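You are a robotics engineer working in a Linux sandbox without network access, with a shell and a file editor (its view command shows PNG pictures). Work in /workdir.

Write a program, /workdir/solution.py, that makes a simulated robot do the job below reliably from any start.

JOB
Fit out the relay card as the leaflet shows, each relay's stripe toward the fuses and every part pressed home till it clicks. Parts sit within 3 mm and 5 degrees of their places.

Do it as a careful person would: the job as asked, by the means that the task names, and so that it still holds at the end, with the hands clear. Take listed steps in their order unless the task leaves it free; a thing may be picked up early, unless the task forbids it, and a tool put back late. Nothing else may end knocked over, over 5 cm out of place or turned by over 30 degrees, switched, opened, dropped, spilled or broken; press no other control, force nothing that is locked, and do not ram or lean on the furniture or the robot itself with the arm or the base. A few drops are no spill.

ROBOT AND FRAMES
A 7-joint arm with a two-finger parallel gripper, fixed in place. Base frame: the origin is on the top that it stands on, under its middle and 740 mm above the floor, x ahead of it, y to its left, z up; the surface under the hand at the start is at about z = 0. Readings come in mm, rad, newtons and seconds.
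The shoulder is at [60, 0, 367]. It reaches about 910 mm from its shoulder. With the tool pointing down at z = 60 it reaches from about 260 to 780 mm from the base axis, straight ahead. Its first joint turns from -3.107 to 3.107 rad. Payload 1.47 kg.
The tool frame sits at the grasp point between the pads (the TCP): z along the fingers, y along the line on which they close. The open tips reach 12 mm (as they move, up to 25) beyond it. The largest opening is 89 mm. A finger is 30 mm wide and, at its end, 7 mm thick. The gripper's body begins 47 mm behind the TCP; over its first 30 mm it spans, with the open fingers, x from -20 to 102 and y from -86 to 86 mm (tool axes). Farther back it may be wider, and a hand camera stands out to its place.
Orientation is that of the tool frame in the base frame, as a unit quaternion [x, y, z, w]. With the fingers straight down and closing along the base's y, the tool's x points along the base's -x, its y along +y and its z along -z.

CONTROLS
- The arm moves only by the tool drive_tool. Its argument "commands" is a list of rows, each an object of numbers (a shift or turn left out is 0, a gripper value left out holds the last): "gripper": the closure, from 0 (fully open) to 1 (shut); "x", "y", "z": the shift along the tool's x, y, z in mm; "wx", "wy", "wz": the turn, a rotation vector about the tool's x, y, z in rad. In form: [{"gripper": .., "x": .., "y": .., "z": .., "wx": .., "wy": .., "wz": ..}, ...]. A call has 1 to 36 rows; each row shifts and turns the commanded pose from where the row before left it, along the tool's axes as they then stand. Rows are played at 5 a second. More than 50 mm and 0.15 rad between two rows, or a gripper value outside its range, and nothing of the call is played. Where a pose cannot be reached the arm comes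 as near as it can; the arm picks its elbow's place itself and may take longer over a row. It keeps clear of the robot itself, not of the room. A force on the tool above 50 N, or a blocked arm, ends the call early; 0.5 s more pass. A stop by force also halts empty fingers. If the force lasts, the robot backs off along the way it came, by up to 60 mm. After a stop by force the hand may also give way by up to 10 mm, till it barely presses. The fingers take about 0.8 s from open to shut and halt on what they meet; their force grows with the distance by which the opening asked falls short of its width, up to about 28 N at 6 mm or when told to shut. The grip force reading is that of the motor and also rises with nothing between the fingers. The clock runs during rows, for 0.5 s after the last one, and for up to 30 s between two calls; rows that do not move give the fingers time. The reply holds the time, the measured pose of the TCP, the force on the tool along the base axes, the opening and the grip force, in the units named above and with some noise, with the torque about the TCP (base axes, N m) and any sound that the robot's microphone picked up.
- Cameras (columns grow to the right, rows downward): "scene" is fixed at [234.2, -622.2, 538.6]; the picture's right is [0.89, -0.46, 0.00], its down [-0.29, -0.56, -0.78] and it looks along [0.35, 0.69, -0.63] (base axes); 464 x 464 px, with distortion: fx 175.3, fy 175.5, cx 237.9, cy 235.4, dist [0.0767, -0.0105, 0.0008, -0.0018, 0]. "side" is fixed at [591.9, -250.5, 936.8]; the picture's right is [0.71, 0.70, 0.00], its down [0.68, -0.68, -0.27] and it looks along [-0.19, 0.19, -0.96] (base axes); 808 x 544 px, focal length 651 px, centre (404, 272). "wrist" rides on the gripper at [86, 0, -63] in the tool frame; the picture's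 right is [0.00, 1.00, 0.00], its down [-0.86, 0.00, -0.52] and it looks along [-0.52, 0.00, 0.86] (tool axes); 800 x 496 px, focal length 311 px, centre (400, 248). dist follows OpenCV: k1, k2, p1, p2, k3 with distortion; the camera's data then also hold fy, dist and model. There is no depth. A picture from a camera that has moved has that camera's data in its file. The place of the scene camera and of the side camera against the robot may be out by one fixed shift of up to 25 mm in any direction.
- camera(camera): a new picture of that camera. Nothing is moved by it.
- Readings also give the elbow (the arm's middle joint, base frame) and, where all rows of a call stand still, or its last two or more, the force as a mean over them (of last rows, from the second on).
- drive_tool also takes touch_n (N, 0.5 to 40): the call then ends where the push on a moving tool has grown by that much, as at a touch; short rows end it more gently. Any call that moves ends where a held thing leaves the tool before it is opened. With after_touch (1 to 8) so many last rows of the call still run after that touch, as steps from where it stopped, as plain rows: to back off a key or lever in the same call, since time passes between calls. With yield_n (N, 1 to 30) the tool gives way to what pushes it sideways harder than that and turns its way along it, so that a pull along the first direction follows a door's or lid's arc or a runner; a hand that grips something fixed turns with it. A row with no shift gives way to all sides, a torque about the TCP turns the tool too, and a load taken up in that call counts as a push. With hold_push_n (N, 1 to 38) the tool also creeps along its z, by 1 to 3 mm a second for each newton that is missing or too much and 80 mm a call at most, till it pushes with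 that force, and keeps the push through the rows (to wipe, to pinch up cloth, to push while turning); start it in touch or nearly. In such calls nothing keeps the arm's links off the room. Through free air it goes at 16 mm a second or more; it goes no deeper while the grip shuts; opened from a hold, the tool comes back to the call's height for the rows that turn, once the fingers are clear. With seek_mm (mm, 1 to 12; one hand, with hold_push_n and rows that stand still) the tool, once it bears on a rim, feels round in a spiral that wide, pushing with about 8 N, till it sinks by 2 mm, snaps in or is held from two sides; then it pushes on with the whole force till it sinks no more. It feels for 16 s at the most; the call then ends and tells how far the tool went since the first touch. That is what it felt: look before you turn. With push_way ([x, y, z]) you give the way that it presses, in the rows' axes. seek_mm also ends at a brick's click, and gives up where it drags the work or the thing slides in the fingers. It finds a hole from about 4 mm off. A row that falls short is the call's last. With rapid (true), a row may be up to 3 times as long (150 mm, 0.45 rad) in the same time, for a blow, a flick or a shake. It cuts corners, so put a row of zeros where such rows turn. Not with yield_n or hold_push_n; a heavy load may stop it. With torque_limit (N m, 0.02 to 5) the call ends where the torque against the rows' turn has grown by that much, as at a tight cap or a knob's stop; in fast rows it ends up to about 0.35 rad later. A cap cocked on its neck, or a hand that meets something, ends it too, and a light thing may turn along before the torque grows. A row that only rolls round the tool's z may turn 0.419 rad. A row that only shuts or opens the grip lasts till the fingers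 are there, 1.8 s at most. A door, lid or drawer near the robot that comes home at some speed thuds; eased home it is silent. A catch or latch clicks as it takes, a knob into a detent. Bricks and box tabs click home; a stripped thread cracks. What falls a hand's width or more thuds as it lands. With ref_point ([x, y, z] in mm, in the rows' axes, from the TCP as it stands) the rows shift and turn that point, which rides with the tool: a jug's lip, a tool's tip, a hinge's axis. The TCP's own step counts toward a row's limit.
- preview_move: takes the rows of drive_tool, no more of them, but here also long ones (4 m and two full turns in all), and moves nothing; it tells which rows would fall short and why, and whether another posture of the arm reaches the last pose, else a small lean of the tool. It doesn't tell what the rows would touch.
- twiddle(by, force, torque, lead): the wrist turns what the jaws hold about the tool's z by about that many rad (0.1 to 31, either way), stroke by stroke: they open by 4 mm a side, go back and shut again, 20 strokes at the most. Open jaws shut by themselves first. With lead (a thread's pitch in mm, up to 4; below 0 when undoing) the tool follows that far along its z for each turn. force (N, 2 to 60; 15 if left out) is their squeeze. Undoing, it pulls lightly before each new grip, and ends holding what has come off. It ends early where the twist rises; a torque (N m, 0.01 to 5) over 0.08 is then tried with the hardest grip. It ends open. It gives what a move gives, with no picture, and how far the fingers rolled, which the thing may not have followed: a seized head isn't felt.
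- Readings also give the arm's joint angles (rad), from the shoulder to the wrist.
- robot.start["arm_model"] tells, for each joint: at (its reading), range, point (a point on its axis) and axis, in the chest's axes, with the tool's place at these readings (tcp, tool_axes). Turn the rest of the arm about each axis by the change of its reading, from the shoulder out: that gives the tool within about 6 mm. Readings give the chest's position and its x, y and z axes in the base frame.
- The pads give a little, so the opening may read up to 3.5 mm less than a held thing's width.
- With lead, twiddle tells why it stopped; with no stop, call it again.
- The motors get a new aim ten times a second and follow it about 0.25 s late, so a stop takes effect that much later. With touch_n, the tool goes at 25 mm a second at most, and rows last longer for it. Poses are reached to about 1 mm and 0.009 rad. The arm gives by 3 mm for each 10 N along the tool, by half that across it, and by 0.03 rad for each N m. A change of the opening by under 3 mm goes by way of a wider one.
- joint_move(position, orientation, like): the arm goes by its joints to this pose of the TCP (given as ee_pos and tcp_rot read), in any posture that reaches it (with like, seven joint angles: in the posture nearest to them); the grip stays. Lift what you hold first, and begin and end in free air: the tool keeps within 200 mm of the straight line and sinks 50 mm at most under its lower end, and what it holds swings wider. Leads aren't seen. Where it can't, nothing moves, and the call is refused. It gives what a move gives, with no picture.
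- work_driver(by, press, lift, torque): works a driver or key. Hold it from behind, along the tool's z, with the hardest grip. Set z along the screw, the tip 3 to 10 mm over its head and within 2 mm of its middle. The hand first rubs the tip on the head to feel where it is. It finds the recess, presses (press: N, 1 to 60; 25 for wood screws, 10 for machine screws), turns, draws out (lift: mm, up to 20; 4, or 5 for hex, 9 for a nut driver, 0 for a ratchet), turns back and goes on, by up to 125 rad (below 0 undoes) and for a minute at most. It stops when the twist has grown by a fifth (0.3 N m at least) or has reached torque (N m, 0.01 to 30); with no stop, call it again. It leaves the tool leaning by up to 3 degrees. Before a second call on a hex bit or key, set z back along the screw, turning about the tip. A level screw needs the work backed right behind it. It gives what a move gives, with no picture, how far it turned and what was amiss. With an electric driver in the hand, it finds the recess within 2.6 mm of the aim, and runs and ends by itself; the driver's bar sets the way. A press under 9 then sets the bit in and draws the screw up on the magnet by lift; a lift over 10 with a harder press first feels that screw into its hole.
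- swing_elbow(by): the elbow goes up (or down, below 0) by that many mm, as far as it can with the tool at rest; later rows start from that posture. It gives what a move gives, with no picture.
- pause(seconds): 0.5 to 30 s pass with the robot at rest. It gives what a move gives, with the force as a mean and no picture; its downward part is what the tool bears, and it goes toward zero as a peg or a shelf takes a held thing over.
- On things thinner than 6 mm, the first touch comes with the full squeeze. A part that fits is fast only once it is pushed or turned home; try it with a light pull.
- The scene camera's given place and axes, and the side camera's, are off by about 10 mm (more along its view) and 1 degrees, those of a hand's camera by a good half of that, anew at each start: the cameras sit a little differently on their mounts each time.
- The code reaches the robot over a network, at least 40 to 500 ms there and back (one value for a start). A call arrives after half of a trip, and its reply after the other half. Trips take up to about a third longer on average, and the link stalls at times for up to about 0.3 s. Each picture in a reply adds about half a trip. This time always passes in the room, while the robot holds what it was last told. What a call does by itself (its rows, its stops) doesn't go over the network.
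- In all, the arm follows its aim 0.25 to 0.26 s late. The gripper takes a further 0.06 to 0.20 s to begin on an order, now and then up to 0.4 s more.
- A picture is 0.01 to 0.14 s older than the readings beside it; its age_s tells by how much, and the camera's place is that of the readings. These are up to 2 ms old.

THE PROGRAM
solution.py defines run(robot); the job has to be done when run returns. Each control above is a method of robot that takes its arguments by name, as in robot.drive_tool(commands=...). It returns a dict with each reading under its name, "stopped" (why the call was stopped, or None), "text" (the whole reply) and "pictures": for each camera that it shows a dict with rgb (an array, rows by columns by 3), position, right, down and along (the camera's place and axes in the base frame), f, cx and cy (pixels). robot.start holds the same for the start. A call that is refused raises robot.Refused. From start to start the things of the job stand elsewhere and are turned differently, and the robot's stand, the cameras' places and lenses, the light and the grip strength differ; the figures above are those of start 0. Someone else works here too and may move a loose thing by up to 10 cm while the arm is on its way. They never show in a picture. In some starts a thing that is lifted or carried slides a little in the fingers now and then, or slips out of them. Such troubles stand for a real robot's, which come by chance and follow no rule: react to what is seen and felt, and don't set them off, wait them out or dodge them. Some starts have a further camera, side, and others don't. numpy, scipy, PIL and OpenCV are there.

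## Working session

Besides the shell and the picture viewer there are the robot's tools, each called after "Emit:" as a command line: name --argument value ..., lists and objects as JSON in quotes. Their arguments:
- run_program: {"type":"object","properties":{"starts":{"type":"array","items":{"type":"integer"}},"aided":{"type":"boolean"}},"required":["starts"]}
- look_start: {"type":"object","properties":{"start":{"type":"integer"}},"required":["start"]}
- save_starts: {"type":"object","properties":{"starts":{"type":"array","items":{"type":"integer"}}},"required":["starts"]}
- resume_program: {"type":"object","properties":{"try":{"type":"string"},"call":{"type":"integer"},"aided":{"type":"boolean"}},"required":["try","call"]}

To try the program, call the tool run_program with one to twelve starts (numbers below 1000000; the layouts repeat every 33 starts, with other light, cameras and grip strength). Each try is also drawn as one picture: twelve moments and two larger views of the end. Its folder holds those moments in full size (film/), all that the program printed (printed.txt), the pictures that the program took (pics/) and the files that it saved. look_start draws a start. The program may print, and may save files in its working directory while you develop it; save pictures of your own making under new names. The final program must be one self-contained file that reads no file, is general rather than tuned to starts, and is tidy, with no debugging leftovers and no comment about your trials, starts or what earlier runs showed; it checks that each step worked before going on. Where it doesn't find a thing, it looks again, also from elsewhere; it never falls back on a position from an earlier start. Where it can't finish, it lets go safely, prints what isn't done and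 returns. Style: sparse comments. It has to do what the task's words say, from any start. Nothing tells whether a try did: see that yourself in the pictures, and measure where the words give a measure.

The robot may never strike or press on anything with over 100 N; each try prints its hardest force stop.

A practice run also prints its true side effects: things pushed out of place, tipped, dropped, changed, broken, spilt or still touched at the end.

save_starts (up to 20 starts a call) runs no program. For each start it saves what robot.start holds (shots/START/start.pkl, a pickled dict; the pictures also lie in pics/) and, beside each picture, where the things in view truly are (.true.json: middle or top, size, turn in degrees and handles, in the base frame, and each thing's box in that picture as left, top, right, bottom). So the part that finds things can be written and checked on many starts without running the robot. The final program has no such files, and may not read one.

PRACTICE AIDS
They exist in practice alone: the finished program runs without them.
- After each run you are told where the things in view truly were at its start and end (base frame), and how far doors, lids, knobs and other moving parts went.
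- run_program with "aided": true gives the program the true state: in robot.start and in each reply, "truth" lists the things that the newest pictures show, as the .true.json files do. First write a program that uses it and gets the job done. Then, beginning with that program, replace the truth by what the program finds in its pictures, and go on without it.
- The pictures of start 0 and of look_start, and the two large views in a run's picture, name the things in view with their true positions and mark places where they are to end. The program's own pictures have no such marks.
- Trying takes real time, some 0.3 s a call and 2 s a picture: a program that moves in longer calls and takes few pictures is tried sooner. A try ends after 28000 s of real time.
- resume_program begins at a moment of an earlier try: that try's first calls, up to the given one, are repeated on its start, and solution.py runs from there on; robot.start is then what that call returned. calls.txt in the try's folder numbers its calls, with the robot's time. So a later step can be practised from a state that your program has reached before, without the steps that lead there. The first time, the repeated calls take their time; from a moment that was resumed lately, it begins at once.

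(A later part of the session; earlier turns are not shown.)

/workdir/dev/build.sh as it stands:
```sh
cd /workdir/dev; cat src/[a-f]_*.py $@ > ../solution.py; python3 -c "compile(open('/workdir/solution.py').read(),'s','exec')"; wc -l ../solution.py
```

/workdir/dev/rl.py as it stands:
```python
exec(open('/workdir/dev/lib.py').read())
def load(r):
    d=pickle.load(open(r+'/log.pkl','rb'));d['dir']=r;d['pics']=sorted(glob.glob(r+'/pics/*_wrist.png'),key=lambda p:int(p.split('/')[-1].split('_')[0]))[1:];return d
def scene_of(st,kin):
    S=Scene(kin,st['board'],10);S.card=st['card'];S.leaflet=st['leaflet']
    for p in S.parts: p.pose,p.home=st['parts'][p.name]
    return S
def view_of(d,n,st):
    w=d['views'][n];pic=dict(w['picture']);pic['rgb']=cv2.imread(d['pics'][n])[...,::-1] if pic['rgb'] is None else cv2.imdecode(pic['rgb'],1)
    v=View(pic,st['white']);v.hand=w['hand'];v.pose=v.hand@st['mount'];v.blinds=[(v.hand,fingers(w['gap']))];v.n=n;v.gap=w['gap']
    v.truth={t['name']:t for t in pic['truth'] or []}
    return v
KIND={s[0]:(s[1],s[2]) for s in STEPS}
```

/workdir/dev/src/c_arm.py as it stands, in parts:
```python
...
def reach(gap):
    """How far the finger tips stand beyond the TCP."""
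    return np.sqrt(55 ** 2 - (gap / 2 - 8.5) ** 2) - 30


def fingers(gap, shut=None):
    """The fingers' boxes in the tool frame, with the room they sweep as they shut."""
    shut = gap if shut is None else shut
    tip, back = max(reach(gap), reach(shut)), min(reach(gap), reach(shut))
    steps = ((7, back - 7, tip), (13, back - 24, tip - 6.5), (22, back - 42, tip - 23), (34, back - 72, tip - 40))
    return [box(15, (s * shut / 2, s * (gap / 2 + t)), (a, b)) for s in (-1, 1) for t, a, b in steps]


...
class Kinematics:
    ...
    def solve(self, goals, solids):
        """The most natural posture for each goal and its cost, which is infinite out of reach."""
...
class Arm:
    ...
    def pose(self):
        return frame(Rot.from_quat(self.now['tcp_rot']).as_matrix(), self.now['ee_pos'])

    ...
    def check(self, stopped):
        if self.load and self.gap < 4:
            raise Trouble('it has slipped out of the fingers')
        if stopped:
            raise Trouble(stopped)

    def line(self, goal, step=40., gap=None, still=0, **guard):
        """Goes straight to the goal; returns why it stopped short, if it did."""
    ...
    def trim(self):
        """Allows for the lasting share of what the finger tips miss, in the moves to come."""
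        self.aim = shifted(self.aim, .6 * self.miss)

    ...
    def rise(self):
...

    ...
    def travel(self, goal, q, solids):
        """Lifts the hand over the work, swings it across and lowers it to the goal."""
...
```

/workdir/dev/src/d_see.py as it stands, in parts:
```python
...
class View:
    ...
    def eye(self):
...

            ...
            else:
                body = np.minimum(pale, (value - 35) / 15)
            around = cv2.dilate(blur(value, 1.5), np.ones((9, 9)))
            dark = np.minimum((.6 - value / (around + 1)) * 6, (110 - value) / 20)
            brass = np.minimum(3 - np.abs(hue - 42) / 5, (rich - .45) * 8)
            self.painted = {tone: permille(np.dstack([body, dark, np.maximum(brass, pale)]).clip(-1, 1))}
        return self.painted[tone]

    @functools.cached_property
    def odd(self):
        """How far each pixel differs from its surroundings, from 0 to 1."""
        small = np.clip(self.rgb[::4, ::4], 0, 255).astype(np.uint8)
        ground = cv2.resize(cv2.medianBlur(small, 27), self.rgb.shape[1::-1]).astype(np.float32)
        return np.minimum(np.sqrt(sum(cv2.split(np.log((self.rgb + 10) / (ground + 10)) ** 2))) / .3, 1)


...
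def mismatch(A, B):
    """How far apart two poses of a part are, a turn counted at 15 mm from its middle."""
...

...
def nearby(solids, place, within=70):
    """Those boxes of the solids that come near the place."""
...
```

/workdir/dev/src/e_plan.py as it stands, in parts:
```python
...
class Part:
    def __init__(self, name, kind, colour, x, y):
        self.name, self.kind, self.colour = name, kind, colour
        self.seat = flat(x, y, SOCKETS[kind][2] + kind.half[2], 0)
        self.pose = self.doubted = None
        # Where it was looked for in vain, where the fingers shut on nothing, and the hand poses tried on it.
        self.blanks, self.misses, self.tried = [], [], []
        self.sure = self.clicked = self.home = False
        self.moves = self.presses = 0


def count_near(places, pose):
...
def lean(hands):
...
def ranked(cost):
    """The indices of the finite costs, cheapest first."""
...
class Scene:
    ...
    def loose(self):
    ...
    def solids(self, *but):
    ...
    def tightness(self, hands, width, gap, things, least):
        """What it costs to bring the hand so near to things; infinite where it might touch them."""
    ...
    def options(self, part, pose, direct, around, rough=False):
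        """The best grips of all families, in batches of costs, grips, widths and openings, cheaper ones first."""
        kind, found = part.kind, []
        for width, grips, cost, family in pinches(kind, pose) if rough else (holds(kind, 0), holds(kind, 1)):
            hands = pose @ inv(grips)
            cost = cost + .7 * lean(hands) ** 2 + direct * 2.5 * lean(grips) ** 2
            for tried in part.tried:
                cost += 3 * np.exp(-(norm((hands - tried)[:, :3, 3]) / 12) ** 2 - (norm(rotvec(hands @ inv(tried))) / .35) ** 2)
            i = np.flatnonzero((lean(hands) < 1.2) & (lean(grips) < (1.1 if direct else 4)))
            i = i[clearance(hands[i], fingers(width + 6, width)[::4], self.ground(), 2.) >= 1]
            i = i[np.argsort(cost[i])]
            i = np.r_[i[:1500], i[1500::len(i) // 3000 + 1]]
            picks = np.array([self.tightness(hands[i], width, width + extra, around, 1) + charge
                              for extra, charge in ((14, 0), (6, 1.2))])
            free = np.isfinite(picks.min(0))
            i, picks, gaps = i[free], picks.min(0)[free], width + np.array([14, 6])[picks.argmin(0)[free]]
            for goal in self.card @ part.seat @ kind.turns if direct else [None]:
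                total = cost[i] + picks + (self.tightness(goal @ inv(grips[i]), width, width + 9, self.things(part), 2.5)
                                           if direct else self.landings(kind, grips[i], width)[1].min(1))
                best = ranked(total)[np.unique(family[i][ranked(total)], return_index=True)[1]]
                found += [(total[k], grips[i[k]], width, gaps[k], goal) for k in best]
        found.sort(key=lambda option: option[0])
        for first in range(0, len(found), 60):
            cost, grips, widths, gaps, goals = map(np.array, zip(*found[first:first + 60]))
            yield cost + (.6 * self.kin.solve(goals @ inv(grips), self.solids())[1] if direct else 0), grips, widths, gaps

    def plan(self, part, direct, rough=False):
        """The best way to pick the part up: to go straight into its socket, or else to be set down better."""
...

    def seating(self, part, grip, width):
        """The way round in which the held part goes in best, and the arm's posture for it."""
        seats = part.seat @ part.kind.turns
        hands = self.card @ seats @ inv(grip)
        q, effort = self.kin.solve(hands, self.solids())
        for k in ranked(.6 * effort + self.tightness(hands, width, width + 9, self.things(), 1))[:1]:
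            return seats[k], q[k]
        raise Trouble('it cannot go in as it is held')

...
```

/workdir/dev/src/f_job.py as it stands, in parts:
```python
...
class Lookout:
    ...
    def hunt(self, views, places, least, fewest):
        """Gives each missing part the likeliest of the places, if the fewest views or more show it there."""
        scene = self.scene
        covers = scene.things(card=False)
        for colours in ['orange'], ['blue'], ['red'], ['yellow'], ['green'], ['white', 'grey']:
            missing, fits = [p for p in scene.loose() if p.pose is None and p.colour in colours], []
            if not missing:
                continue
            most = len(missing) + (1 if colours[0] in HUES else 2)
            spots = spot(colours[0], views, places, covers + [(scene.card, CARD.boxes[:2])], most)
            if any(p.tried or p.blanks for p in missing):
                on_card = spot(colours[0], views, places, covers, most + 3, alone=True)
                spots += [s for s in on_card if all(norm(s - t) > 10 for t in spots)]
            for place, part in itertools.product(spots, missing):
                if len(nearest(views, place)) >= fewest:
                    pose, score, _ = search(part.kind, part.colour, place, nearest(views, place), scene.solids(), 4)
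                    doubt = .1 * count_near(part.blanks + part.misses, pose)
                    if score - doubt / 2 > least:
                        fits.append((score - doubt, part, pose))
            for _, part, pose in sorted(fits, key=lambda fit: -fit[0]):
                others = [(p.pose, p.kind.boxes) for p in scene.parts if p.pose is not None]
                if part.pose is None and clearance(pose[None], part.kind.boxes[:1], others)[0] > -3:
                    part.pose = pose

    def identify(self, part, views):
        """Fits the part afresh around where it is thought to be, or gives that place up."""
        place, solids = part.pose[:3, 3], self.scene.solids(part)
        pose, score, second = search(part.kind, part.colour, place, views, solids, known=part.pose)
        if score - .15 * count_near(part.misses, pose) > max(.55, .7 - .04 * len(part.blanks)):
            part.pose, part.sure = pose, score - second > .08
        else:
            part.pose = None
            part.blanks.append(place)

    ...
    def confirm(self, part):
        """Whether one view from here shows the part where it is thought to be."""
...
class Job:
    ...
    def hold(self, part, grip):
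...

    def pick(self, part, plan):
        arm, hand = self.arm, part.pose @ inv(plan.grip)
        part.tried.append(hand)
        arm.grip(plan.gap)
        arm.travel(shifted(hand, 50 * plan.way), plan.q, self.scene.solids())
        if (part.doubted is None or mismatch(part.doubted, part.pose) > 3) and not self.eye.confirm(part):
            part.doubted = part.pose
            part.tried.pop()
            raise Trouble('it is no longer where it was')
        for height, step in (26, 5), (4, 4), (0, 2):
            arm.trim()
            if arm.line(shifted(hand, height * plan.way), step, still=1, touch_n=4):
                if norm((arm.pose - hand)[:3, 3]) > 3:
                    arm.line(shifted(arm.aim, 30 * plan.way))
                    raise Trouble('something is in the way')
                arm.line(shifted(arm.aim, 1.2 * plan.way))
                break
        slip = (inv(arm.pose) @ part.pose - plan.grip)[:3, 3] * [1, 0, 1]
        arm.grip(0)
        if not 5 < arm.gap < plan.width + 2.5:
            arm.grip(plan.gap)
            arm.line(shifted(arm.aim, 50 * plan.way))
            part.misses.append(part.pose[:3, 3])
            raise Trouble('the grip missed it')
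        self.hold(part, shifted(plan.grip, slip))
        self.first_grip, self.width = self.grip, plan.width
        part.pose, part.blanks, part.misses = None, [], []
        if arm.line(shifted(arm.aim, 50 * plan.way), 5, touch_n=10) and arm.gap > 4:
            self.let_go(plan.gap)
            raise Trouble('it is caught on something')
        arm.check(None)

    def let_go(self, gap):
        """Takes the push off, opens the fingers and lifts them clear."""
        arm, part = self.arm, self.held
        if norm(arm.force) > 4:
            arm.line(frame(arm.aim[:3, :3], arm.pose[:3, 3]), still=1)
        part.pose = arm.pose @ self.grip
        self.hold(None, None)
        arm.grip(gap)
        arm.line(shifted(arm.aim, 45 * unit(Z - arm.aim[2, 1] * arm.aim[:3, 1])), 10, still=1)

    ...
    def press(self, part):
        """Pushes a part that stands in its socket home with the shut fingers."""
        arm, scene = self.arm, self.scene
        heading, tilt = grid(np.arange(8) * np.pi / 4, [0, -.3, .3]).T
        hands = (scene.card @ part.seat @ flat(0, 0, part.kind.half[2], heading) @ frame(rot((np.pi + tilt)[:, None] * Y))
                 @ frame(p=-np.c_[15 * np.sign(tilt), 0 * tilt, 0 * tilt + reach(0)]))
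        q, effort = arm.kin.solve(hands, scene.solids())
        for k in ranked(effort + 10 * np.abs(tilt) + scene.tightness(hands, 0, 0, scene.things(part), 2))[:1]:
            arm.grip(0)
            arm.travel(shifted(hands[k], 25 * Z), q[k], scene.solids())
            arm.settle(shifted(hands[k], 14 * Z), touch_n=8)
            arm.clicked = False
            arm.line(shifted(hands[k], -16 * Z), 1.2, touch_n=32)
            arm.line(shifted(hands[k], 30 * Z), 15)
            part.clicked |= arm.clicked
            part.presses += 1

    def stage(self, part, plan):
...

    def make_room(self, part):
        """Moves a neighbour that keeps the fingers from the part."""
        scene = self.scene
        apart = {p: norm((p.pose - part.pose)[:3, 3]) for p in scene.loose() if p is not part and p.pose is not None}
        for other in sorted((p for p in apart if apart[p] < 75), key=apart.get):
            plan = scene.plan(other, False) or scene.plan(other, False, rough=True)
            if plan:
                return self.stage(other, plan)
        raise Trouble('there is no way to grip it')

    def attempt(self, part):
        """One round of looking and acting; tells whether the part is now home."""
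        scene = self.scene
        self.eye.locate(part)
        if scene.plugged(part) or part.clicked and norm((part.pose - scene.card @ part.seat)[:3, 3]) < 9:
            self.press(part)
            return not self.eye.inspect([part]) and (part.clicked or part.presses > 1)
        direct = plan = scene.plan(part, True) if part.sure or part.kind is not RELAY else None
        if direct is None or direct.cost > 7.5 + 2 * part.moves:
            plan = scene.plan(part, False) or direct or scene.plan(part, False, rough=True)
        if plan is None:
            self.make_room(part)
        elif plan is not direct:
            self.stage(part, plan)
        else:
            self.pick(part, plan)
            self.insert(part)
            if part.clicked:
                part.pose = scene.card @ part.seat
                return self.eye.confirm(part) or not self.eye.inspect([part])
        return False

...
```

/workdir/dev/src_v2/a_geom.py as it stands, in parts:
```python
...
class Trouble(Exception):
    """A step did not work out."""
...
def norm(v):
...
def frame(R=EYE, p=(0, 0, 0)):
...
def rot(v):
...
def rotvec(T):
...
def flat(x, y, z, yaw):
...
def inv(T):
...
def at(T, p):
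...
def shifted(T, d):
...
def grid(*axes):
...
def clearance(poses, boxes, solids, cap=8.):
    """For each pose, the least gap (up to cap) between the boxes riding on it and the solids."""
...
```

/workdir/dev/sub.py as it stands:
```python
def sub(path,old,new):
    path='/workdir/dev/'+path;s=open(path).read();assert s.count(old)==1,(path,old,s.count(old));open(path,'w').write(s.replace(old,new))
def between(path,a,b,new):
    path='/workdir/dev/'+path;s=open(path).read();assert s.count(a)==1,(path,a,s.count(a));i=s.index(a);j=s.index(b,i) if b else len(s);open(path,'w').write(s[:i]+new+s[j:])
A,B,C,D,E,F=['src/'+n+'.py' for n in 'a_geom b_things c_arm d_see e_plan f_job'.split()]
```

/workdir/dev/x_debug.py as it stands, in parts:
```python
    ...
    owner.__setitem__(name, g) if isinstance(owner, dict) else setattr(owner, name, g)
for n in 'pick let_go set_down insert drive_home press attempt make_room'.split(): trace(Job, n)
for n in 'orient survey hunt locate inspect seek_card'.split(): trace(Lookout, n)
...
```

```bash
cd /workdir/dev; cat > t_dropplan.py <<'E'
exec(open('/workdir/dev/rl.py').read())
drops=pickle.load(open('drops.pkl','rb'))
d=load('/workdir/runs/'+sys.argv[1]);kin=Kinematics(d['start']);st=d['end'];none=[]
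for i,Ts in enumerate(drops):
    S=scene_of(st,kin)
    for j,p in enumerate(S.parts): p.pose,p.home=(S.card@p.seat,True) if j<i else (None,False)
    p=S.parts[i];s=''
    for k,T in enumerate(Ts):
        p.pose=S.card@T
        pl=S.plan(p,False);tag='s'
        if pl is None: pl=S.plan(p,False,True);tag='R'
        s+=' %s%.0f'%(tag,pl.cost) if pl else ' NONE'
        if pl is None: none.append((i,k))
    print(p.name[:11].ljust(11),s,flush=True)
for i,k in none: T=drops[i][k];print(i,k,T[:3,3],np.degrees(np.arccos(T[2,:3])).round())
E
(python3 t_dropplan.py 016_start99 > p1.txt &  python3 t_dropplan.py 016_start106 > p2.txt; wait); cat p1.txt p2.txt
```

```text
orange rela  s4 s5 s1 s10 s9 s10 s11 s5 s10 s8 s8 s4 s3 s9
blue relay   s6 s7 s4 s3 R12 s8 s4 s3 s3 s4 s4 s0 s15 s4
white relay  s4 s10 s4 s3 s3 s4 s2 s4 s3 s9 s3 s11 s10 s4
red fuse     R10 s10 s4 s12 s16 s4 s3 R12 R13 s10 s12 s4 s6 s3
yellow fuse  s3 s3 NONE s7 s3 s21 R20 s12 s11 s3 s3 s3 R10 s5
green fuse   s4 s10 R24 s10 s3 R22 R9 R19 s14 R22 R16 s11 s3 R8
short termi  s6 s6 s4 s7 s5 s5 s4 NONE s15 s15 s8 s4 s7 s9
long termin  s13 s5 s11 s0 s4 s13 s5 s4 s8 s6 s6 s5 s1 s6
4 2 [-63.92 -10.03  41.45] [ 90. 180.  90.]
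6 7 [21.46 -3.42 39.54] [ 23. 102.  70.]
orange rela  s3 s5 s1 s9 s9 s10 s11 s5 s10 s5 s8 s3 s3 s9
blue relay   s6 s7 s4 s3 R11 s8 s5 s3 s4 s4 s4 s0 s15 s4
white relay  s4 s10 s4 s3 s3 s4 s2 s4 s4 s8 s4 s11 s10 s4
red fuse     R9 s9 s3 s9 s15 s3 s2 R9 R12 s9 s11 s3 s5 s2
yellow fuse  s3 s3 NONE s7 s2 s20 R21 s11 s10 s3 s2 s3 R8 s5
green fuse   s4 s9 R19 s9 s3 NONE R7 R17 s10 R21 R16 s11 s3 R7
short termi  s3 s6 s4 s7 s5 s5 s4 NONE s14 s15 s8 s3 s7 s9
long termin  s15 s5 s11 s0 s4 s13 s6 s4 s23 s6 s7 s5 s1 s6
4 2 [-63.92 -10.03  41.45] [ 90. 180.  90.]
5 5 [-17.52  -2.19  39.24] [37. 53. 90.]
6 7 [21.46 -3.42 39.54] [ 23. 102.  70.]
```

```bash
cd /workdir/dev; cat > /tmp/e4.py <<'E'
exec(open('/workdir/dev/sub.py').read())
sub(E,'''@functools.cache
def holds(''','''def fingertip(tilt):
    """Poses of the shut hand, pointing down but for the tilts, with its lowest edge at the origin."""
    return frame(rot((np.pi + tilt)[:, None] * Y)) @ frame(p=-15 * np.sign(tilt)[:, None] * X - reach(0) * Z)


def repeats(hands, tried):
    """What it costs to come again to hand poses like those tried before."""
    return sum(3 * np.exp(-(norm((hands - T)[:, :3, 3]) / 12) ** 2 - (norm(rotvec(hands @ inv(T))) / .35) ** 2)
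               for T in tried)


@functools.cache
def holds(''')
between(E,"            cost = cost + .7 * lean(hands) ** 2 + direct","            i = np.flatnonzero((lean(hands) < 1.2)","""            cost = cost + .7 * lean(hands) ** 2 + direct * 2.5 * lean(grips) ** 2 + repeats(hands, part.tried)
""")
sub(E,'''    def seating(self''','''    def stroke(self, part):
        """Where the shut fingers can begin to push the part out of a tight place, which way, and the posture."""
        things, body = nearby(self.things(part), part.pose[:3, 3], 260), [(part.pose, part.kind.boxes)]
        heading, yaw, tilt, height = grid(np.arange(16) * np.pi / 8 + rotvec(self.card)[2], np.arange(4) * np.pi / 2,
                                          [-.5, 0, .5], np.arange(-6, 13, 3)).T
        ways, backs = rot(heading[:, None] * Z)[:, :, 0], np.arange(48, 0, -2)
        hands = shifted(flat(0, 0, height, heading + yaw) @ fingertip(tilt), part.pose[:3, 3])
        meets = np.array([clearance(shifted(hands, -back * ways + 2 * Z), fingers(0), body) < 0 for back in backs])
        hands = shifted(hands, -ways * (backs[meets.argmax(0), None] + 6))
        cost = np.where(meets.any(0), height / 3 + 2 * np.abs(tilt) + repeats(hands, part.tried), np.inf)
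        for shift in 30 * Z, 12 * Z, 0 * Z, 8 * ways, 16 * ways, 24 * ways:
            cost += self.tightness(shifted(hands, shift), 0, 0, things, 1.5) / 3
        for far in 8, 18:
            cost -= clearance(shifted(part.pose, 2 * Z + far * ways), part.kind.boxes, things, 2.)
        q, effort = self.kin.solve(hands, self.solids())
        for k in ranked(cost + .6 * effort + 8 * (clearance(shifted(hands, 12 * Z), fingers(0), body) < 1))[:1]:
            return hands[k], ways[k], q[k]
        raise Trouble('there is no way to get at it')

    def seating(self''')
sub(E,"        # Where it was looked for in vain, where the fingers shut on nothing, and the hand poses tried on it.","        # Where it was looked for in vain, where grips on it failed, and the hand poses tried on it.")
between(F,"        hands = (scene.card @ part.seat @ flat(0, 0, part.kind.half[2], heading)","        q, effort = arm.kin.solve(hands, scene.solids())\n        for k in ranked(effort + 10","        hands = scene.card @ part.seat @ flat(0, 0, part.kind.half[2], heading) @ fingertip(tilt)\n")
sub(F,".15 * count_near(part.misses, pose)",".15 * min(2, count_near(part.misses, pose))")
sub(F,"doubt = .1 * count_near(part.blanks + part.misses, pose)","doubt = .1 * min(4, count_near(part.blanks + part.misses, pose))")
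between(F,"    def pick(self, part, plan):","    def let_go(",'''    def pick(self, part, plan):
        arm, hand = self.arm, part.pose @ inv(plan.grip)
        part.tried.append(hand)
        arm.grip(plan.gap)
        arm.travel(shifted(hand, 50 * plan.way), plan.q, self.scene.solids())
        if (part.doubted is None or mismatch(part.doubted, part.pose) > 3) and not self.eye.confirm(part):
            part.doubted = part.pose
            part.tried.pop()
            raise Trouble('it is no longer where it was')
        try:
            self.approach(hand, plan.way)
            self.take(part, plan)
        except Trouble:
            if part.pose is not None:
                part.misses.append(part.pose[:3, 3])
            raise
        part.blanks, part.misses = [], []

    def approach(self, hand, way):
        arm = self.arm
        for height, step in (26, 5), (4, 4), (0, 2):
            arm.trim()
            if arm.line(shifted(hand, height * way), step, still=1, touch_n=4):
                if norm((arm.pose - hand)[:3, 3]) > 3:
                    arm.line(shifted(arm.aim, 30 * way))
                    raise Trouble('something is in the way')
                arm.line(shifted(arm.aim, 1.2 * way))
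                break

    def take(self, part, plan):
        """Shuts the fingers on the part and lifts it."""
        arm = self.arm
        grip = shifted(plan.grip, (inv(arm.pose) @ part.pose - plan.grip)[:3, 3] * [1, 0, 1])
        arm.grip(0)
        if not 5 < arm.gap < plan.width + 2.5:
            arm.grip(plan.gap)
            arm.line(shifted(arm.aim, 50 * plan.way))
            raise Trouble('the grip missed it')
        self.hold(part, grip)
        self.first_grip, self.width, part.pose = grip, plan.width, None
        if arm.line(shifted(arm.aim, 50 * plan.way), 5, touch_n=10) and arm.gap > 4:
            self.let_go(plan.gap)
            raise Trouble('it is caught on something')
        arm.check(None)

''')
between(F,"    def make_room(self, part):","    def attempt(",'''    def shove(self, part):
        arm = self.arm
        hand, way, q = self.scene.stroke(part)
        part.tried.append(hand)
        part.misses.append(part.pose[:3, 3])
        arm.grip(0)
        arm.travel(shifted(hand, 50 * Z), q, self.scene.solids())
        self.approach(hand, Z)
        arm.line(shifted(arm.aim, 24 * way), 3, touch_n=6)
        part.pose = shifted(part.pose, way * max(0, (arm.pose - hand)[:3, 3] @ way - 6))
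        arm.line(shifted(arm.aim, -3 * way))
        arm.rise()

    def make_room(self, part):
        """Moves a neighbour that keeps the fingers from the part, or else pushes the part itself aside."""
        scene = self.scene
        apart = {p: norm((p.pose - part.pose)[:3, 3]) for p in scene.loose() if p is not part and p.pose is not None}
        for other in sorted((p for p in apart if apart[p] < 60 and len(p.misses) < 2), key=apart.get):
            plan = scene.plan(other, False) or scene.plan(other, False, rough=True)
            if plan:
                return self.stage(other, plan)
        self.shove(part)

''')
sub(F,"        if plan is None:\n            self.make_room(part)","        if plan is None or count_near(part.misses, part.pose) % 3 == 2:\n            self.make_room(part)")
sub('x_debug.py',"attempt make_room'","attempt make_room shove'");sub('x_debug.py',"> 3000","> 4300")
E
python3 /tmp/e4.py; sh build.sh; python3 lint.py; cat > /tmp/t4.py <<'E'
exec(open('/workdir/dev/rl.py').read())
drops=pickle.load(open('drops.pkl','rb'))
d=load('/workdir/runs/016_start106');kin=Kinematics(d['start']);st=d['end']
for i,k in (4,2),(5,5),(6,7),(4,5),(4,6),(5,2),(5,7),(5,9),(5,10),(7,8),(3,4):
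    S=scene_of(st,kin)
    for j,p in enumerate(S.parts): p.pose,p.home=(S.card@p.seat,True) if j<i else (None,False)
    p=S.parts[i];p.pose=S.card@drops[i][k];t=time.time()
    try:
        h,w,q=S.stroke(p);h=inv(S.card)@h
        print(i,k,drops[i][k][:3,3].round(),'tip',at(h,[0,0,reach(0)]).round(),'way',w@S.card[:3,:3],'lean',np.degrees(lean(h)).round(),'y',h[:3,1],'%.1f'%(time.time()-t))
    except Trouble as e: print(i,k,e)
E
python3 /tmp/t4.py & python3 t_plan.py | cut -c1-170 > p1.txt; wait; cat p1.txt
```

```text
1592 ../solution.py
unused run
4 2 [-64. -10.  41.] tip [-38. -10.  44.] way [-1.  0. -0.] lean 0.0 y [-1.  0. -0.] 6.7
5 5 [-18.  -2.  39.] tip [  7. -12.  45.] way [-0.92  0.38 -0.  ] lean 0.0 y [ 0.92 -0.38  0.  ] 7.3
6 7 [21. -3. 40.] tip [11. -3. 49.] way [ 1. -0.  0.] lean 0.0 y [-1.  0. -0.] 7.1
4 5 [-58. -20.  42.] tip [-37. -41.  45.] way [-0.71  0.71 -0.  ] lean 0.0 y [0.71 0.71 0.  ] 6.9
4 6 [-59.  -3.  40.] tip [-26. -17.  46.] way [-0.92  0.38 -0.  ] lean 0.0 y [0.38 0.92 0.  ] 6.3
5 2 [  3. -19.  42.] tip [ 3. -3. 51.] way [ 0. -1. -0.] lean 0.0 y [ 0. -1. -0.] 6.8
5 7 [-25. -25.  40.] tip [-25. -55.  46.] way [-0.  1.  0.] lean 0.0 y [-1.  0. -0.] 7.0
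5 9 [-16.  -3.  40.] tip [ 4. -3. 46.] way [-1.  0. -0.] lean 0.0 y [-1.  0. -0.] 7.1
5 10 [-17.  -1.  40.] tip [ 15. -14.  43.] way [-0.92  0.38 -0.  ] lean 0.0 y [ 0.92 -0.38  0.  ] 7.1
7 8 [60. -9. 40.] tip [ 86. -20.  40.] way [-0.92  0.38 -0.  ] lean 0.0 y [ 0.92 -0.38  0.  ] 7.4
3 4 [-67. -48.  40.] tip [-67. -18.  46.] way [ 0. -1. -0.] lean 0.0 y [-1.  0. -0.] 7.2
_start36 3
   orange rela t 90 NONE | stage c9.0 w28 g42 lean 1/90 x-12 z23.3 up1 -> [110. 125.  23.] tilt 90 c4.7 w28 g42 lean 60/30 x0 z27.5 up1 6s
_start37 4
   blue relay  t 90 NONE | stage c21.0 w32 g38 lean 50/137 x-6 z34.3 up1 -> [290. 125.  23.] tilt 90 c3.5 w28 g42 lean 60/30 x0 z26.8 up1 17s
_start52 19
   blue relay  t 90 c7.2 w28 g42 lean 10/52 x0 z32.4 up1 | stage c7.8 w28 g42 lean 37/98 x-4 z16.3 up1 -> [-290.  145.   23.] tilt 90 c4.1 w28 g42 lean 60/30 x0 z26.8 up1
   red fuse    t 90 NONE | stage c10.7 w34 g40 lean -30/92 x16 z20.7 up1 -> [-290.  145.   13.] tilt 90 c5.8 w29 g43 lean 60/30 x-12 z23.3 up1 7s
   yellow fuse t 90 c8.8 w29 g43 lean 53/37 x-8 z29.6 up1 | stage c1.2 w29 g43 lean -1/90 x-4 z21.9 up1 -> [-290.  145.   13.] tilt 90 c5.8 w29 g43 lean 60/30 x-12 z23.3 
_start67 1
   yellow fuse t 90 NONE | stage c1.9 w29 g43 lean -13/98 x0 z24.7 up0 -> [-290.  145.   13.] tilt 90 c6.4 w29 g43 lean 60/30 x-12 z23.3 up1 3s
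_start71 5
   red fuse    t 90 NONE | stage c6.3 w36 g50 lean 0/91 x-12 z21.4 up1 -> [-290.  145.   13.] tilt 90 c5.0 w29 g43 lean 60/30 x-12 z24.0 up1 9s
   yellow fuse t 90 NONE | stage c7.4 w42 g56 lean 30/110 x-8 z24.4 up1 -> [-290.  145.   13.] tilt 90 c5.2 w29 g43 lean 60/30 x-12 z23.3 up1 7s
_start74 8
   red fuse    t 90 NONE | stage c5.4 w29 g35 lean -8/82 x4 z24.7 up1 -> [-90. 125.  13.] tilt 90 c5.2 w29 g43 lean 60/30 x-12 z23.3 up1 5s
   yellow fuse t 90 NONE | stage c1.1 w29 g43 lean 0/90 x0 z21.9 up1 -> [-90. 125.  13.] tilt 90 c5.2 w29 g43 lean 60/30 x-12 z23.3 up1 3s
   green fuse  t 90 NONE | stage c1.2 w29 g43 lean -1/90 x0 z21.9 up1 -> [-90. 125.  13.] tilt 90 c4.5 w29 g43 lean 60/30 x-12 z24.0 up1 4s
_start76 10
   yellow fuse t 90 NONE | stage c1.3 w29 g43 lean -1/90 x0 z22.6 up1 -> [-190.  105.   13.] tilt 90 c5.2 w29 g43 lean 60/30 x-12 z23.3 up1 3s
_start81 15
_start82 16
   orange rela t 90 NONE | stage c7.9 w28 g42 lean -23/113 x12 z13.5 up1 -> [ 70. 125.  23.] tilt 90 c3.9 w28 g42 lean 60/30 x0 z28.9 up1 5s
   yellow fuse t 90 NONE | stage c1.2 w29 g43 lean -1/90 x0 z22.6 up1 -> [ 10. 125.  13.] tilt 90 c5.7 w29 g43 lean 60/30 x-12 z23.3 up1 3s
   green fuse  t 90 NONE | stage c1.3 w29 g43 lean -1/90 x0 z21.9 up1 -> [-50. 125.  13.] tilt 90 c5.1 w29 g43 lean 60/30 x-12 z24.0 up1 4s
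_start83 17
   yellow fuse t 90 NONE | stage c1.6 w29 g43 lean -1/90 x0 z22.6 up1 -> [-290.  125.   13.] tilt 90 c5.3 w29 g43 lean 60/30 x-12 z23.3 up1 3s
   green fuse  t 90 NONE | stage c1.3 w29 g43 lean 2/90 x0 z22.6 up1 -> [-290.  125.   13.] tilt 90 c4.6 w29 g43 lean 60/30 x-12 z24.0 up1 4s
_start88 22
   orange rela t 90 c6.5 w28 g42 lean 8/52 x0 z32.4 up1 | stage c7.9 w28 g42 lean -11/67 x0 z21.9 up1 -> [ 10. 125.  23.] tilt 90 c4.4 w28 g42 lean 60/30 x0 z27.5 up1 8s
   red fuse    t 90 NONE | stage c1.3 w29 g43 lean -1/90 x0 z21.9 up1 -> [-10. 125.  13.] tilt 90 c5.7 w29 g43 lean 60/30 x-12 z23.3 up1 4s
   yellow fuse t 90 NONE | stage c1.3 w29 g43 lean -1/90 x0 z22.6 up1 -> [-10. 125.  13.] tilt 90 c5.6 w29 g43 lean 60/30 x-12 z23.3 up1 3s
   green fuse  t 90 NONE | stage c5.1 w29 g43 lean 33/135 x-8 z27.5 up0 -> [170.  45.  13.] tilt 90 c5.0 w29 g43 lean 60/30 x-12 z24.0 up1 4s
_start94 28
   red fuse    t 90 NONE | stage c1.3 w29 g43 lean -1/90 x-4 z21.9 up1 -> [-150.  125.   13.] tilt 90 c5.4 w29 g43 lean 60/30 x-12 z23.3 up1 5s
   yellow fuse t 90 NONE | stage c1.7 w29 g43 lean 0/90 x8 z22.6 up1 -> [-150.  125.   13.] tilt 90 c5.4 w29 g43 lean 60/30 x-12 z23.3 up1 3s
   green fuse  t 90 NONE | stage c5.3 w29 g35 lean -1/90 x4 z26.1 up1 -> [-150.  125.   13.] tilt 90 c4.7 w29 g43 lean 60/30 x-12 z24.0 up1 3s
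   long termin t 90 NONE | stage c7.8 w15 g29 lean 7/98 x0 z11.7 up1 -> [-150.  125.   26.] tilt 90 c4.4 w15 g29 lean 60/30 x4 z27.1 up1 8s
_start96 30
   orange rela t  0 c6.9 w28 g42 lean -37/53 x-8 z26.8 up1 | stage c4.8 w28 g42 lean 52/37 x0 z24.7 up1 -> [-170.  125.   32.] tilt 0 c0.8 w28 g42 lean 0/0 x0 z19.1 up1 1
   yellow fuse t 90 NONE | stage c5.5 w29 g35 lean 16/75 x-16 z24.0 up1 -> [-290.  125.   13.] tilt 90 c5.4 w29 g43 lean 60/30 x-12 z23.3 up1 3s
   green fuse  t 90 NONE | stage c7.4 w38 g52 lean 10/94 x-14 z21.4 up1 -> [-70. 125.  13.] tilt 90 c5.0 w29 g43 lean 60/30 x-12 z24.0 up1 8s
   short termi t 90 NONE | stage c7.9 w24 g38 lean -1/90 x-12 z29.1 up1 -> [-290.  125.   16.] tilt 90 c4.8 w24 g38 lean 60/30 x-8 z28.4 up1 4s
```

```bash
cd /workdir/dev; sh build.sh x_debug.py; cp -r src src_v3
```

```text
1683 ../solution.py
```

Emit:
run_program --starts '[138,140,141,143,144,146,149,153,155,162]' --aided true

```text
start 138: the program ran to its end; ended at 1063 s after 569 calls; force stops 0; side effects: none; picture: runs/018_start138/film.png
truly, at the start (base frame, mm): orange relay middle [265.0, 345.0, 27.0], turned 168.0 degrees; blue relay middle [196.0, 360.0, 27.0], turned -89.0 degrees; white relay middle [43.0, 323.0, 27.0], turned 115.0 degrees; red fuse middle [605.0, 309.0, 14.0], turned 137.0 degrees; yellow fuse middle [701.0, 221.0, 5.0], turned -179.0 degrees; green fuse middle [606.0, 117.0, 13.0], turned 90.0 degrees; short terminal block middle [404.0, 349.0, 22.0], turned 50.0 degrees; long terminal block middle [388.0, 121.0, 22.0], turned 143.0 degrees; relay card middle [330.0, 225.0, 25.0], turned 0.0 degrees; relay kit board middle [330.0, 260.0, 12.0], turned 0.0 degrees
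truly, at the end (base frame, mm): orange relay middle [266.0, 256.0, 49.0], turned 0.0 degrees; blue relay middle [330.0, 256.0, 49.0], turned 0.0 degrees; white relay middle [395.0, 256.0, 49.0], turned 0.0 degrees; red fuse middle [248.0, 196.0, 46.0], turned 180.0 degrees; yellow fuse middle [284.0, 196.0, 46.0], turned 0.0 degrees; green fuse middle [320.0, 196.0, 46.0], turned 180.0 degrees; short terminal block middle [365.0, 196.0, 42.0], turned -180.0 degrees; long terminal block middle [408.0, 196.0, 42.0], turned -180.0 degrees; relay card middle [330.0, 225.0, 25.0], turned 0.0 degrees; relay kit board middle [330.0, 260.0, 12.0], turned 0.0 degrees; relay card leaflet middle [338.0, 517.0, 133.0], turned 0.0 degrees
yellow fuse: it has slipped out of the fingers
yellow fuse: it has slipped out of the fingers
yellow fuse: it has slipped out of the fingers
long terminal block: it has slipped out of the fingers
All parts are fitted.
calls 566 views 108 real 1717 cpu 240 MB 284

start 140: the program ran to its end; ended at 1220 s after 538 calls; force stops 0; side effects: none; picture: runs/018_start140/film.png
truly, at the start (base frame, mm): orange relay middle [186.0, -227.0, 27.0], turned -99.0 degrees; blue relay middle [387.0, -275.0, 27.0], turned -178.0 degrees; white relay middle [310.0, -19.0, 18.0], turned 84.0 degrees; red fuse middle [324.0, -383.0, 14.0], turned -64.0 degrees; yellow fuse middle [234.0, -650.0, 14.0], turned 60.0 degrees; green fuse middle [386.0, -501.0, 14.0], turned -89.0 degrees; short terminal block middle [207.0, -788.0, 13.0], turned -136.0 degrees; long terminal block middle [254.0, -542.0, 22.0], turned 132.0 degrees; relay card leaflet middle [529.0, -419.0, 133.0], turned -91.0 degrees; relay kit board middle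 [260.0, -380.0, 12.0], turned -90.0 degrees; relay card middle [225.0, -380.0, 25.0], turned -90.0 degrees
truly, at the end (base frame, mm): orange relay middle [256.0, -316.0, 49.0], turned -90.0 degrees; blue relay middle [256.0, -380.0, 49.0], turned -90.0 degrees; white relay middle [256.0, -446.0, 49.0], turned -90.0 degrees; red fuse middle [196.0, -298.0, 46.0], turned 90.0 degrees; yellow fuse middle [196.0, -334.0, 46.0], turned 90.0 degrees; green fuse middle [196.0, -370.0, 46.0], turned 90.0 degrees; short terminal block middle [196.0, -415.0, 42.0], turned 90.0 degrees; long terminal block middle [196.0, -458.0, 42.0], turned -90.0 degrees; relay card middle [225.0, -380.0, 25.0], turned -90.0 degrees; relay kit board middle [260.0, -380.0, 12.0], turned -90.0 degrees; relay card leaflet middle [529.0, -419.0, 133.0], turned -91.0 degrees
yellow fuse: the grip missed it
yellow fuse: it has slipped out of the fingers
All parts are fitted.
calls 536 views 102 real 1818 cpu 225 MB 279

start 141: the program ran to its end; ended at 815 s after 440 calls; force stops 0; side effects: none; picture: runs/018_start141/film.png
truly, at the start (base frame, mm): orange relay middle [256.0, -279.0, 27.0], turned -151.0 degrees; blue relay middle [177.0, -259.0, 27.0], turned 52.0 degrees; white relay middle [231.0, -79.0, 18.0], turned 114.0 degrees; red fuse middle [112.0, -706.0, 11.0], turned 9.0 degrees; yellow fuse middle [386.0, -717.0, 14.0], turned 88.0 degrees; green fuse middle [101.0, -603.0, 7.0], turned 172.0 degrees; short terminal block middle [265.0, -598.0, 22.0], turned -55.0 degrees; long terminal block middle [269.0, -671.0, 22.0], turned -141.0 degrees; relay card middle [225.0, -430.0, 25.0], turned -90.0 degrees; relay kit board middle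 [260.0, -430.0, 12.0], turned -90.0 degrees
truly, at the end (base frame, mm): orange relay middle [256.0, -366.0, 49.0], turned -90.0 degrees; blue relay middle [256.0, -431.0, 49.0], turned -90.0 degrees; white relay middle [256.0, -496.0, 49.0], turned -90.0 degrees; red fuse middle [196.0, -349.0, 46.0], turned 90.0 degrees; yellow fuse middle [196.0, -385.0, 46.0], turned 90.0 degrees; green fuse middle [196.0, -421.0, 46.0], turned -90.0 degrees; short terminal block middle [196.0, -465.0, 42.0], turned 90.0 degrees; long terminal block middle [196.0, -509.0, 42.0], turned 90.0 degrees; relay card middle [225.0, -431.0, 25.0], turned -90.0 degrees; relay kit board middle [260.0, -430.0, 12.0], turned -90.0 degrees; relay card leaflet middle [521.0, -440.0, 133.0], turned -89.0 degrees
All parts are fitted.
calls 438 views 84 real 1447 cpu 182 MB 274

start 143: the program ran to its end; ended at 807 s after 435 calls; force stops 0; side effects: none; picture: runs/018_start143/film.png
truly, at the start (base frame, mm): orange relay middle [424.0, -316.0, 27.0], turned -153.0 degrees; blue relay middle [341.0, -67.0, 27.0], turned 47.0 degrees; white relay middle [408.0, -371.0, 27.0], turned 170.0 degrees; red fuse middle [338.0, -584.0, 14.0], turned -44.0 degrees; yellow fuse middle [298.0, -569.0, 14.0], turned -160.0 degrees; green fuse middle [268.0, -513.0, 22.0], turned -18.0 degrees; short terminal block middle [293.0, -730.0, 13.0], turned 49.0 degrees; long terminal block middle [377.0, -263.0, 22.0], turned -101.0 degrees; relay card leaflet middle [575.0, -337.0, 133.0], turned -91.0 degrees; relay kit board middle [310.0, -330.0, 12.0], turned -90.0 degrees; relay card middle [275.0, -330.0, 25.0], turned -90.0 degrees
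truly, at the end (base frame, mm): orange relay middle [306.0, -265.0, 49.0], turned -90.0 degrees; blue relay middle [306.0, -330.0, 49.0], turned -90.0 degrees; white relay middle [306.0, -395.0, 49.0], turned -90.0 degrees; red fuse middle [246.0, -248.0, 46.0], turned 90.0 degrees; yellow fuse middle [246.0, -284.0, 46.0], turned 90.0 degrees; green fuse middle [246.0, -320.0, 46.0], turned -90.0 degrees; short terminal block middle [246.0, -364.0, 42.0], turned -90.0 degrees; long terminal block middle [246.0, -408.0, 42.0], turned 90.0 degrees; relay card middle [275.0, -330.0, 25.0], turned -90.0 degrees; relay kit board middle [310.0, -330.0, 12.0], turned -90.0 degrees; relay card leaflet middle [575.0, -337.0, 133.0], turned -91.0 degrees
All parts are fitted.
calls 433 views 83 real 1442 cpu 195 MB 269

start 144: the program ran to its end; ended at 957 s after 508 calls; force stops 0; side effects: none; picture: runs/018_start144/film.png
truly, at the start (base frame, mm): orange relay middle [298.0, 30.0, 27.0], turned -39.0 degrees; blue relay middle [501.0, 115.0, 27.0], turned 114.0 degrees; white relay middle [369.0, 113.0, 27.0], turned -32.0 degrees; red fuse middle [711.0, -167.0, 14.0], turned -6.0 degrees; yellow fuse middle [680.0, -322.0, 11.0], turned 135.0 degrees; green fuse middle [760.0, -108.0, 9.0], turned 45.0 degrees; short terminal block middle [544.0, 9.0, 22.0], turned 26.0 degrees; long terminal block middle [619.0, -344.0, 22.0], turned -73.0 degrees; relay card middle [463.0, -74.0, 25.0], turned -45.0 degrees; relay kit board middle [488.0, -49.0, 12.0], turned -45.0 degrees; relay card leaflet middle [664.0, 142.0, 133.0], turned -45.0 degrees
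truly, at the end (base frame, mm): orange relay middle [439.0, -6.0, 49.0], turned -45.0 degrees; blue relay middle [486.0, -53.0, 49.0], turned -45.0 degrees; white relay middle [531.0, -98.0, 49.0], turned -45.0 degrees; red fuse middle [385.0, -37.0, 46.0], turned 135.0 degrees; yellow fuse middle [411.0, -62.0, 46.0], turned 135.0 degrees; green fuse middle [436.0, -88.0, 46.0], turned -45.0 degrees; short terminal block middle [467.0, -119.0, 42.0], turned 135.0 degrees; long terminal block middle [499.0, -150.0, 42.0], turned -45.0 degrees; relay card middle [463.0, -74.0, 25.0], turned -45.0 degrees; relay kit board middle [488.0, -50.0, 12.0], turned -45.0 degrees; relay card leaflet middle [664.0, 142.0, 133.0], turned -45.0 degrees
white relay: it has slipped out of the fingers
All parts are fitted.
calls 506 views 97 real 1596 cpu 228 MB 336

start 146: the program ran to its end; ended at 983 s after 433 calls; force stops 0; side effects: none; picture: runs/018_start146/film.png
truly, at the start (base frame, mm): orange relay middle [165.0, 348.0, 27.0], turned 128.0 degrees; blue relay middle [270.0, 433.0, 27.0], turned 4.0 degrees; white relay middle [238.0, 294.0, 27.0], turned -51.0 degrees; red fuse middle [814.0, 215.0, 9.0], turned 180.0 degrees; yellow fuse middle [497.0, 174.0, 14.0], turned 106.0 degrees; green fuse middle [603.0, 391.0, 14.0], turned 156.0 degrees; short terminal block middle [702.0, 323.0, 22.0], turned 81.0 degrees; long terminal block middle [406.0, 399.0, 22.0], turned -138.0 degrees; relay card middle [480.0, 275.0, 25.0], turned 0.0 degrees
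truly, at the end (base frame, mm): orange relay middle [415.0, 306.0, 49.0], turned 0.0 degrees; blue relay middle [480.0, 306.0, 49.0], turned 0.0 degrees; white relay middle [545.0, 306.0, 49.0], turned 0.0 degrees; red fuse middle [398.0, 246.0, 46.0], turned 0.0 degrees; yellow fuse middle [434.0, 246.0, 46.0], turned -180.0 degrees; green fuse middle [470.0, 246.0, 46.0], turned -180.0 degrees; short terminal block middle [515.0, 247.0, 43.0], turned 0.0 degrees; long terminal block middle [558.0, 246.0, 42.0], turned 180.0 degrees; relay card middle [480.0, 275.0, 25.0], turned 0.0 degrees; relay kit board middle [480.0, 310.0, 12.0], turned 0.0 degrees; relay card leaflet middle [532.0, 582.0, 133.0], turned 0.0 degrees
white relay: it is no longer where it was
All parts are fitted.
calls 433 views 86 real 1511 cpu 200 MB 272

start 149: the program ran to its end; ended at 1078 s after 453 calls; force stops 0; side effects: none; picture: runs/018_start149/film.png
truly, at the start (base frame, mm): orange relay middle [536.0, 443.0, 27.0], turned -70.0 degrees; blue relay middle [309.0, 310.0, 27.0], turned 108.0 degrees; white relay middle [177.0, 355.0, 27.0], turned 165.0 degrees; red fuse middle [723.0, 264.0, 19.0], turned 8.0 degrees; yellow fuse middle [683.0, 190.0, 14.0], turned 77.0 degrees; green fuse middle [456.0, 390.0, 14.0], turned -65.0 degrees; short terminal block middle [533.0, 391.0, 22.0], turned -15.0 degrees; long terminal block middle [651.0, 327.0, 22.0], turned -19.0 degrees
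truly, at the end (base frame, mm): orange relay middle [415.0, 306.0, 49.0], turned 0.0 degrees; blue relay middle [480.0, 306.0, 49.0], turned 0.0 degrees; white relay middle [545.0, 306.0, 49.0], turned 0.0 degrees; red fuse middle [398.0, 246.0, 46.0], turned 180.0 degrees; yellow fuse middle [434.0, 246.0, 46.0], turned 180.0 degrees; green fuse middle [470.0, 246.0, 46.0], turned 180.0 degrees; short terminal block middle [514.0, 246.0, 42.0], turned -180.0 degrees; long terminal block middle [558.0, 246.0, 42.0], turned -180.0 degrees; relay card middle [480.0, 275.0, 25.0], turned 0.0 degrees; relay kit board middle [480.0, 310.0, 12.0], turned 0.0 degrees; relay card leaflet middle [480.0, 575.0, 133.0], turned 0.0 degrees
yellow fuse: it has slipped out of the fingers
green fuse: it has slipped out of the fingers
All parts are fitted.
calls 453 views 90 real 1611 cpu 195 MB 268

start 153: the program ran to its end; ended at 692 s after 368 calls; force stops 0; side effects: none; picture: runs/018_start153/film.png
truly, at the start (base frame, mm): orange relay middle [236.0, 206.0, 27.0], turned 106.0 degrees; blue relay middle [288.0, 133.0, 27.0], turned -145.0 degrees; white relay middle [248.0, 290.0, 27.0], turned -52.0 degrees; red fuse middle [624.0, 312.0, 14.0], turned -46.0 degrees; yellow fuse middle [807.0, 96.0, 11.0], turned 180.0 degrees; green fuse middle [693.0, 41.0, 5.0], turned -27.0 degrees; short terminal block middle [510.0, 71.0, 22.0], turned 49.0 degrees; long terminal block middle [541.0, 340.0, 22.0], turned 163.0 degrees; relay card middle [480.0, 175.0, 25.0], turned 0.0 degrees; relay kit board middle [480.0, 210.0, 12.0], turned 0.0 degrees
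truly, at the end (base frame, mm): orange relay middle [415.0, 206.0, 49.0], turned 0.0 degrees; blue relay middle [480.0, 206.0, 49.0], turned 0.0 degrees; white relay middle [545.0, 206.0, 49.0], turned 0.0 degrees; red fuse middle [398.0, 146.0, 46.0], turned 180.0 degrees; yellow fuse middle [434.0, 146.0, 46.0], turned 180.0 degrees; green fuse middle [470.0, 146.0, 46.0], turned 0.0 degrees; short terminal block middle [514.0, 146.0, 42.0], turned 180.0 degrees; long terminal block middle [559.0, 146.0, 42.0], turned -180.0 degrees; relay card middle [480.0, 175.0, 25.0], turned 0.0 degrees; relay kit board middle [480.0, 210.0, 12.0], turned 0.0 degrees; relay card leaflet middle [480.0, 475.0, 133.0], turned 0.0 degrees
All parts are fitted.
calls 364 views 73 real 1225 cpu 152 MB 273

start 155: the program ran to its end; ended at 1143 s after 478 calls; force stops 0; side effects: none; picture: runs/018_start155/film.png
truly, at the start (base frame, mm): orange relay middle [464.0, 375.0, 27.0], turned -157.0 degrees; blue relay middle [389.0, 385.0, 27.0], turned -104.0 degrees; white relay middle [289.0, 442.0, 27.0], turned -85.0 degrees; red fuse middle [639.0, 379.0, 14.0], turned 85.0 degrees; yellow fuse middle [738.0, 155.0, 9.0], turned -90.0 degrees; green fuse middle [460.0, 430.0, 14.0], turned 107.0 degrees; short terminal block middle [701.0, 123.0, 13.0], turned 99.0 degrees; long terminal block middle [741.0, 391.0, 22.0], turned -141.0 degrees; relay card middle [430.0, 275.0, 25.0], turned 0.0 degrees; relay kit board middle [430.0, 310.0, 12.0], turned 0.0 degrees; relay card leaflet middle [436.0, 581.0, 133.0], turned 0.0 degrees
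truly, at the end (base frame, mm): orange relay middle [365.0, 306.0, 49.0], turned 0.0 degrees; blue relay middle [430.0, 306.0, 49.0], turned 0.0 degrees; white relay middle [495.0, 306.0, 49.0], turned 0.0 degrees; red fuse middle [348.0, 246.0, 46.0], turned 0.0 degrees; yellow fuse middle [384.0, 246.0, 46.0], turned 0.0 degrees; green fuse middle [420.0, 246.0, 46.0], turned 180.0 degrees; short terminal block middle [464.0, 246.0, 42.0], turned 0.0 degrees; long terminal block middle [508.0, 246.0, 42.0], turned 0.0 degrees; relay card middle [430.0, 275.0, 25.0], turned 0.0 degrees; relay kit board middle [430.0, 310.0, 12.0], turned 0.0 degrees; relay card leaflet middle [436.0, 581.0, 133.0], turned 0.0 degrees
green fuse: the grip missed it
All parts are fitted.
calls 478 views 91 real 1696 cpu 208 MB 263

start 162: the program ran to its end; ended at 1818 s after 827 calls; force stops 0; side effects: none; picture: runs/018_start162/film.png
truly, at the start (base frame, mm): orange relay middle [205.0, 256.0, 14.0], turned 148.0 degrees; blue relay middle [318.0, 71.0, 27.0], turned -57.0 degrees; white relay middle [249.0, 319.0, 18.0], turned -85.0 degrees; red fuse middle [724.0, -217.0, 8.0], turned 135.0 degrees; yellow fuse middle [773.0, -184.0, 5.0], turned -18.0 degrees; green fuse middle [546.0, -253.0, 14.0], turned 131.0 degrees; short terminal block middle [580.0, 80.0, 8.0], turned 40.0 degrees; long terminal block middle [461.0, -272.0, 8.0], turned -127.0 degrees; relay card middle [428.0, -39.0, 25.0], turned -45.0 degrees; relay kit board middle [453.0, -14.0, 12.0], turned -45.0 degrees
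truly, at the end (base frame, mm): orange relay middle [404.0, 29.0, 49.0], turned -45.0 degrees; blue relay middle [450.0, -17.0, 49.0], turned -45.0 degrees; white relay middle [496.0, -63.0, 49.0], turned -45.0 degrees; red fuse middle [350.0, -1.0, 46.0], turned 135.0 degrees; yellow fuse middle [375.0, -27.0, 46.0], turned -45.0 degrees; green fuse middle [401.0, -52.0, 46.0], turned 135.0 degrees; short terminal block middle [432.0, -83.0, 42.0], turned 135.0 degrees; long terminal block middle [463.0, -114.0, 42.0], turned 135.0 degrees; relay card middle [428.0, -39.0, 25.0], turned -45.0 degrees; relay kit board middle [453.0, -14.0, 12.0], turned -45.0 degrees; relay card leaflet middle [631.0, 189.0, 133.0], turned -45.0 degrees
blue relay: it has slipped out of the fingers
yellow fuse: it has slipped out of the fingers
yellow fuse: it has slid too far in the fingers
short terminal block: it is not to be found
All parts are fitted.
calls 823 views 181 real 2522 cpu 447 MB 411
```

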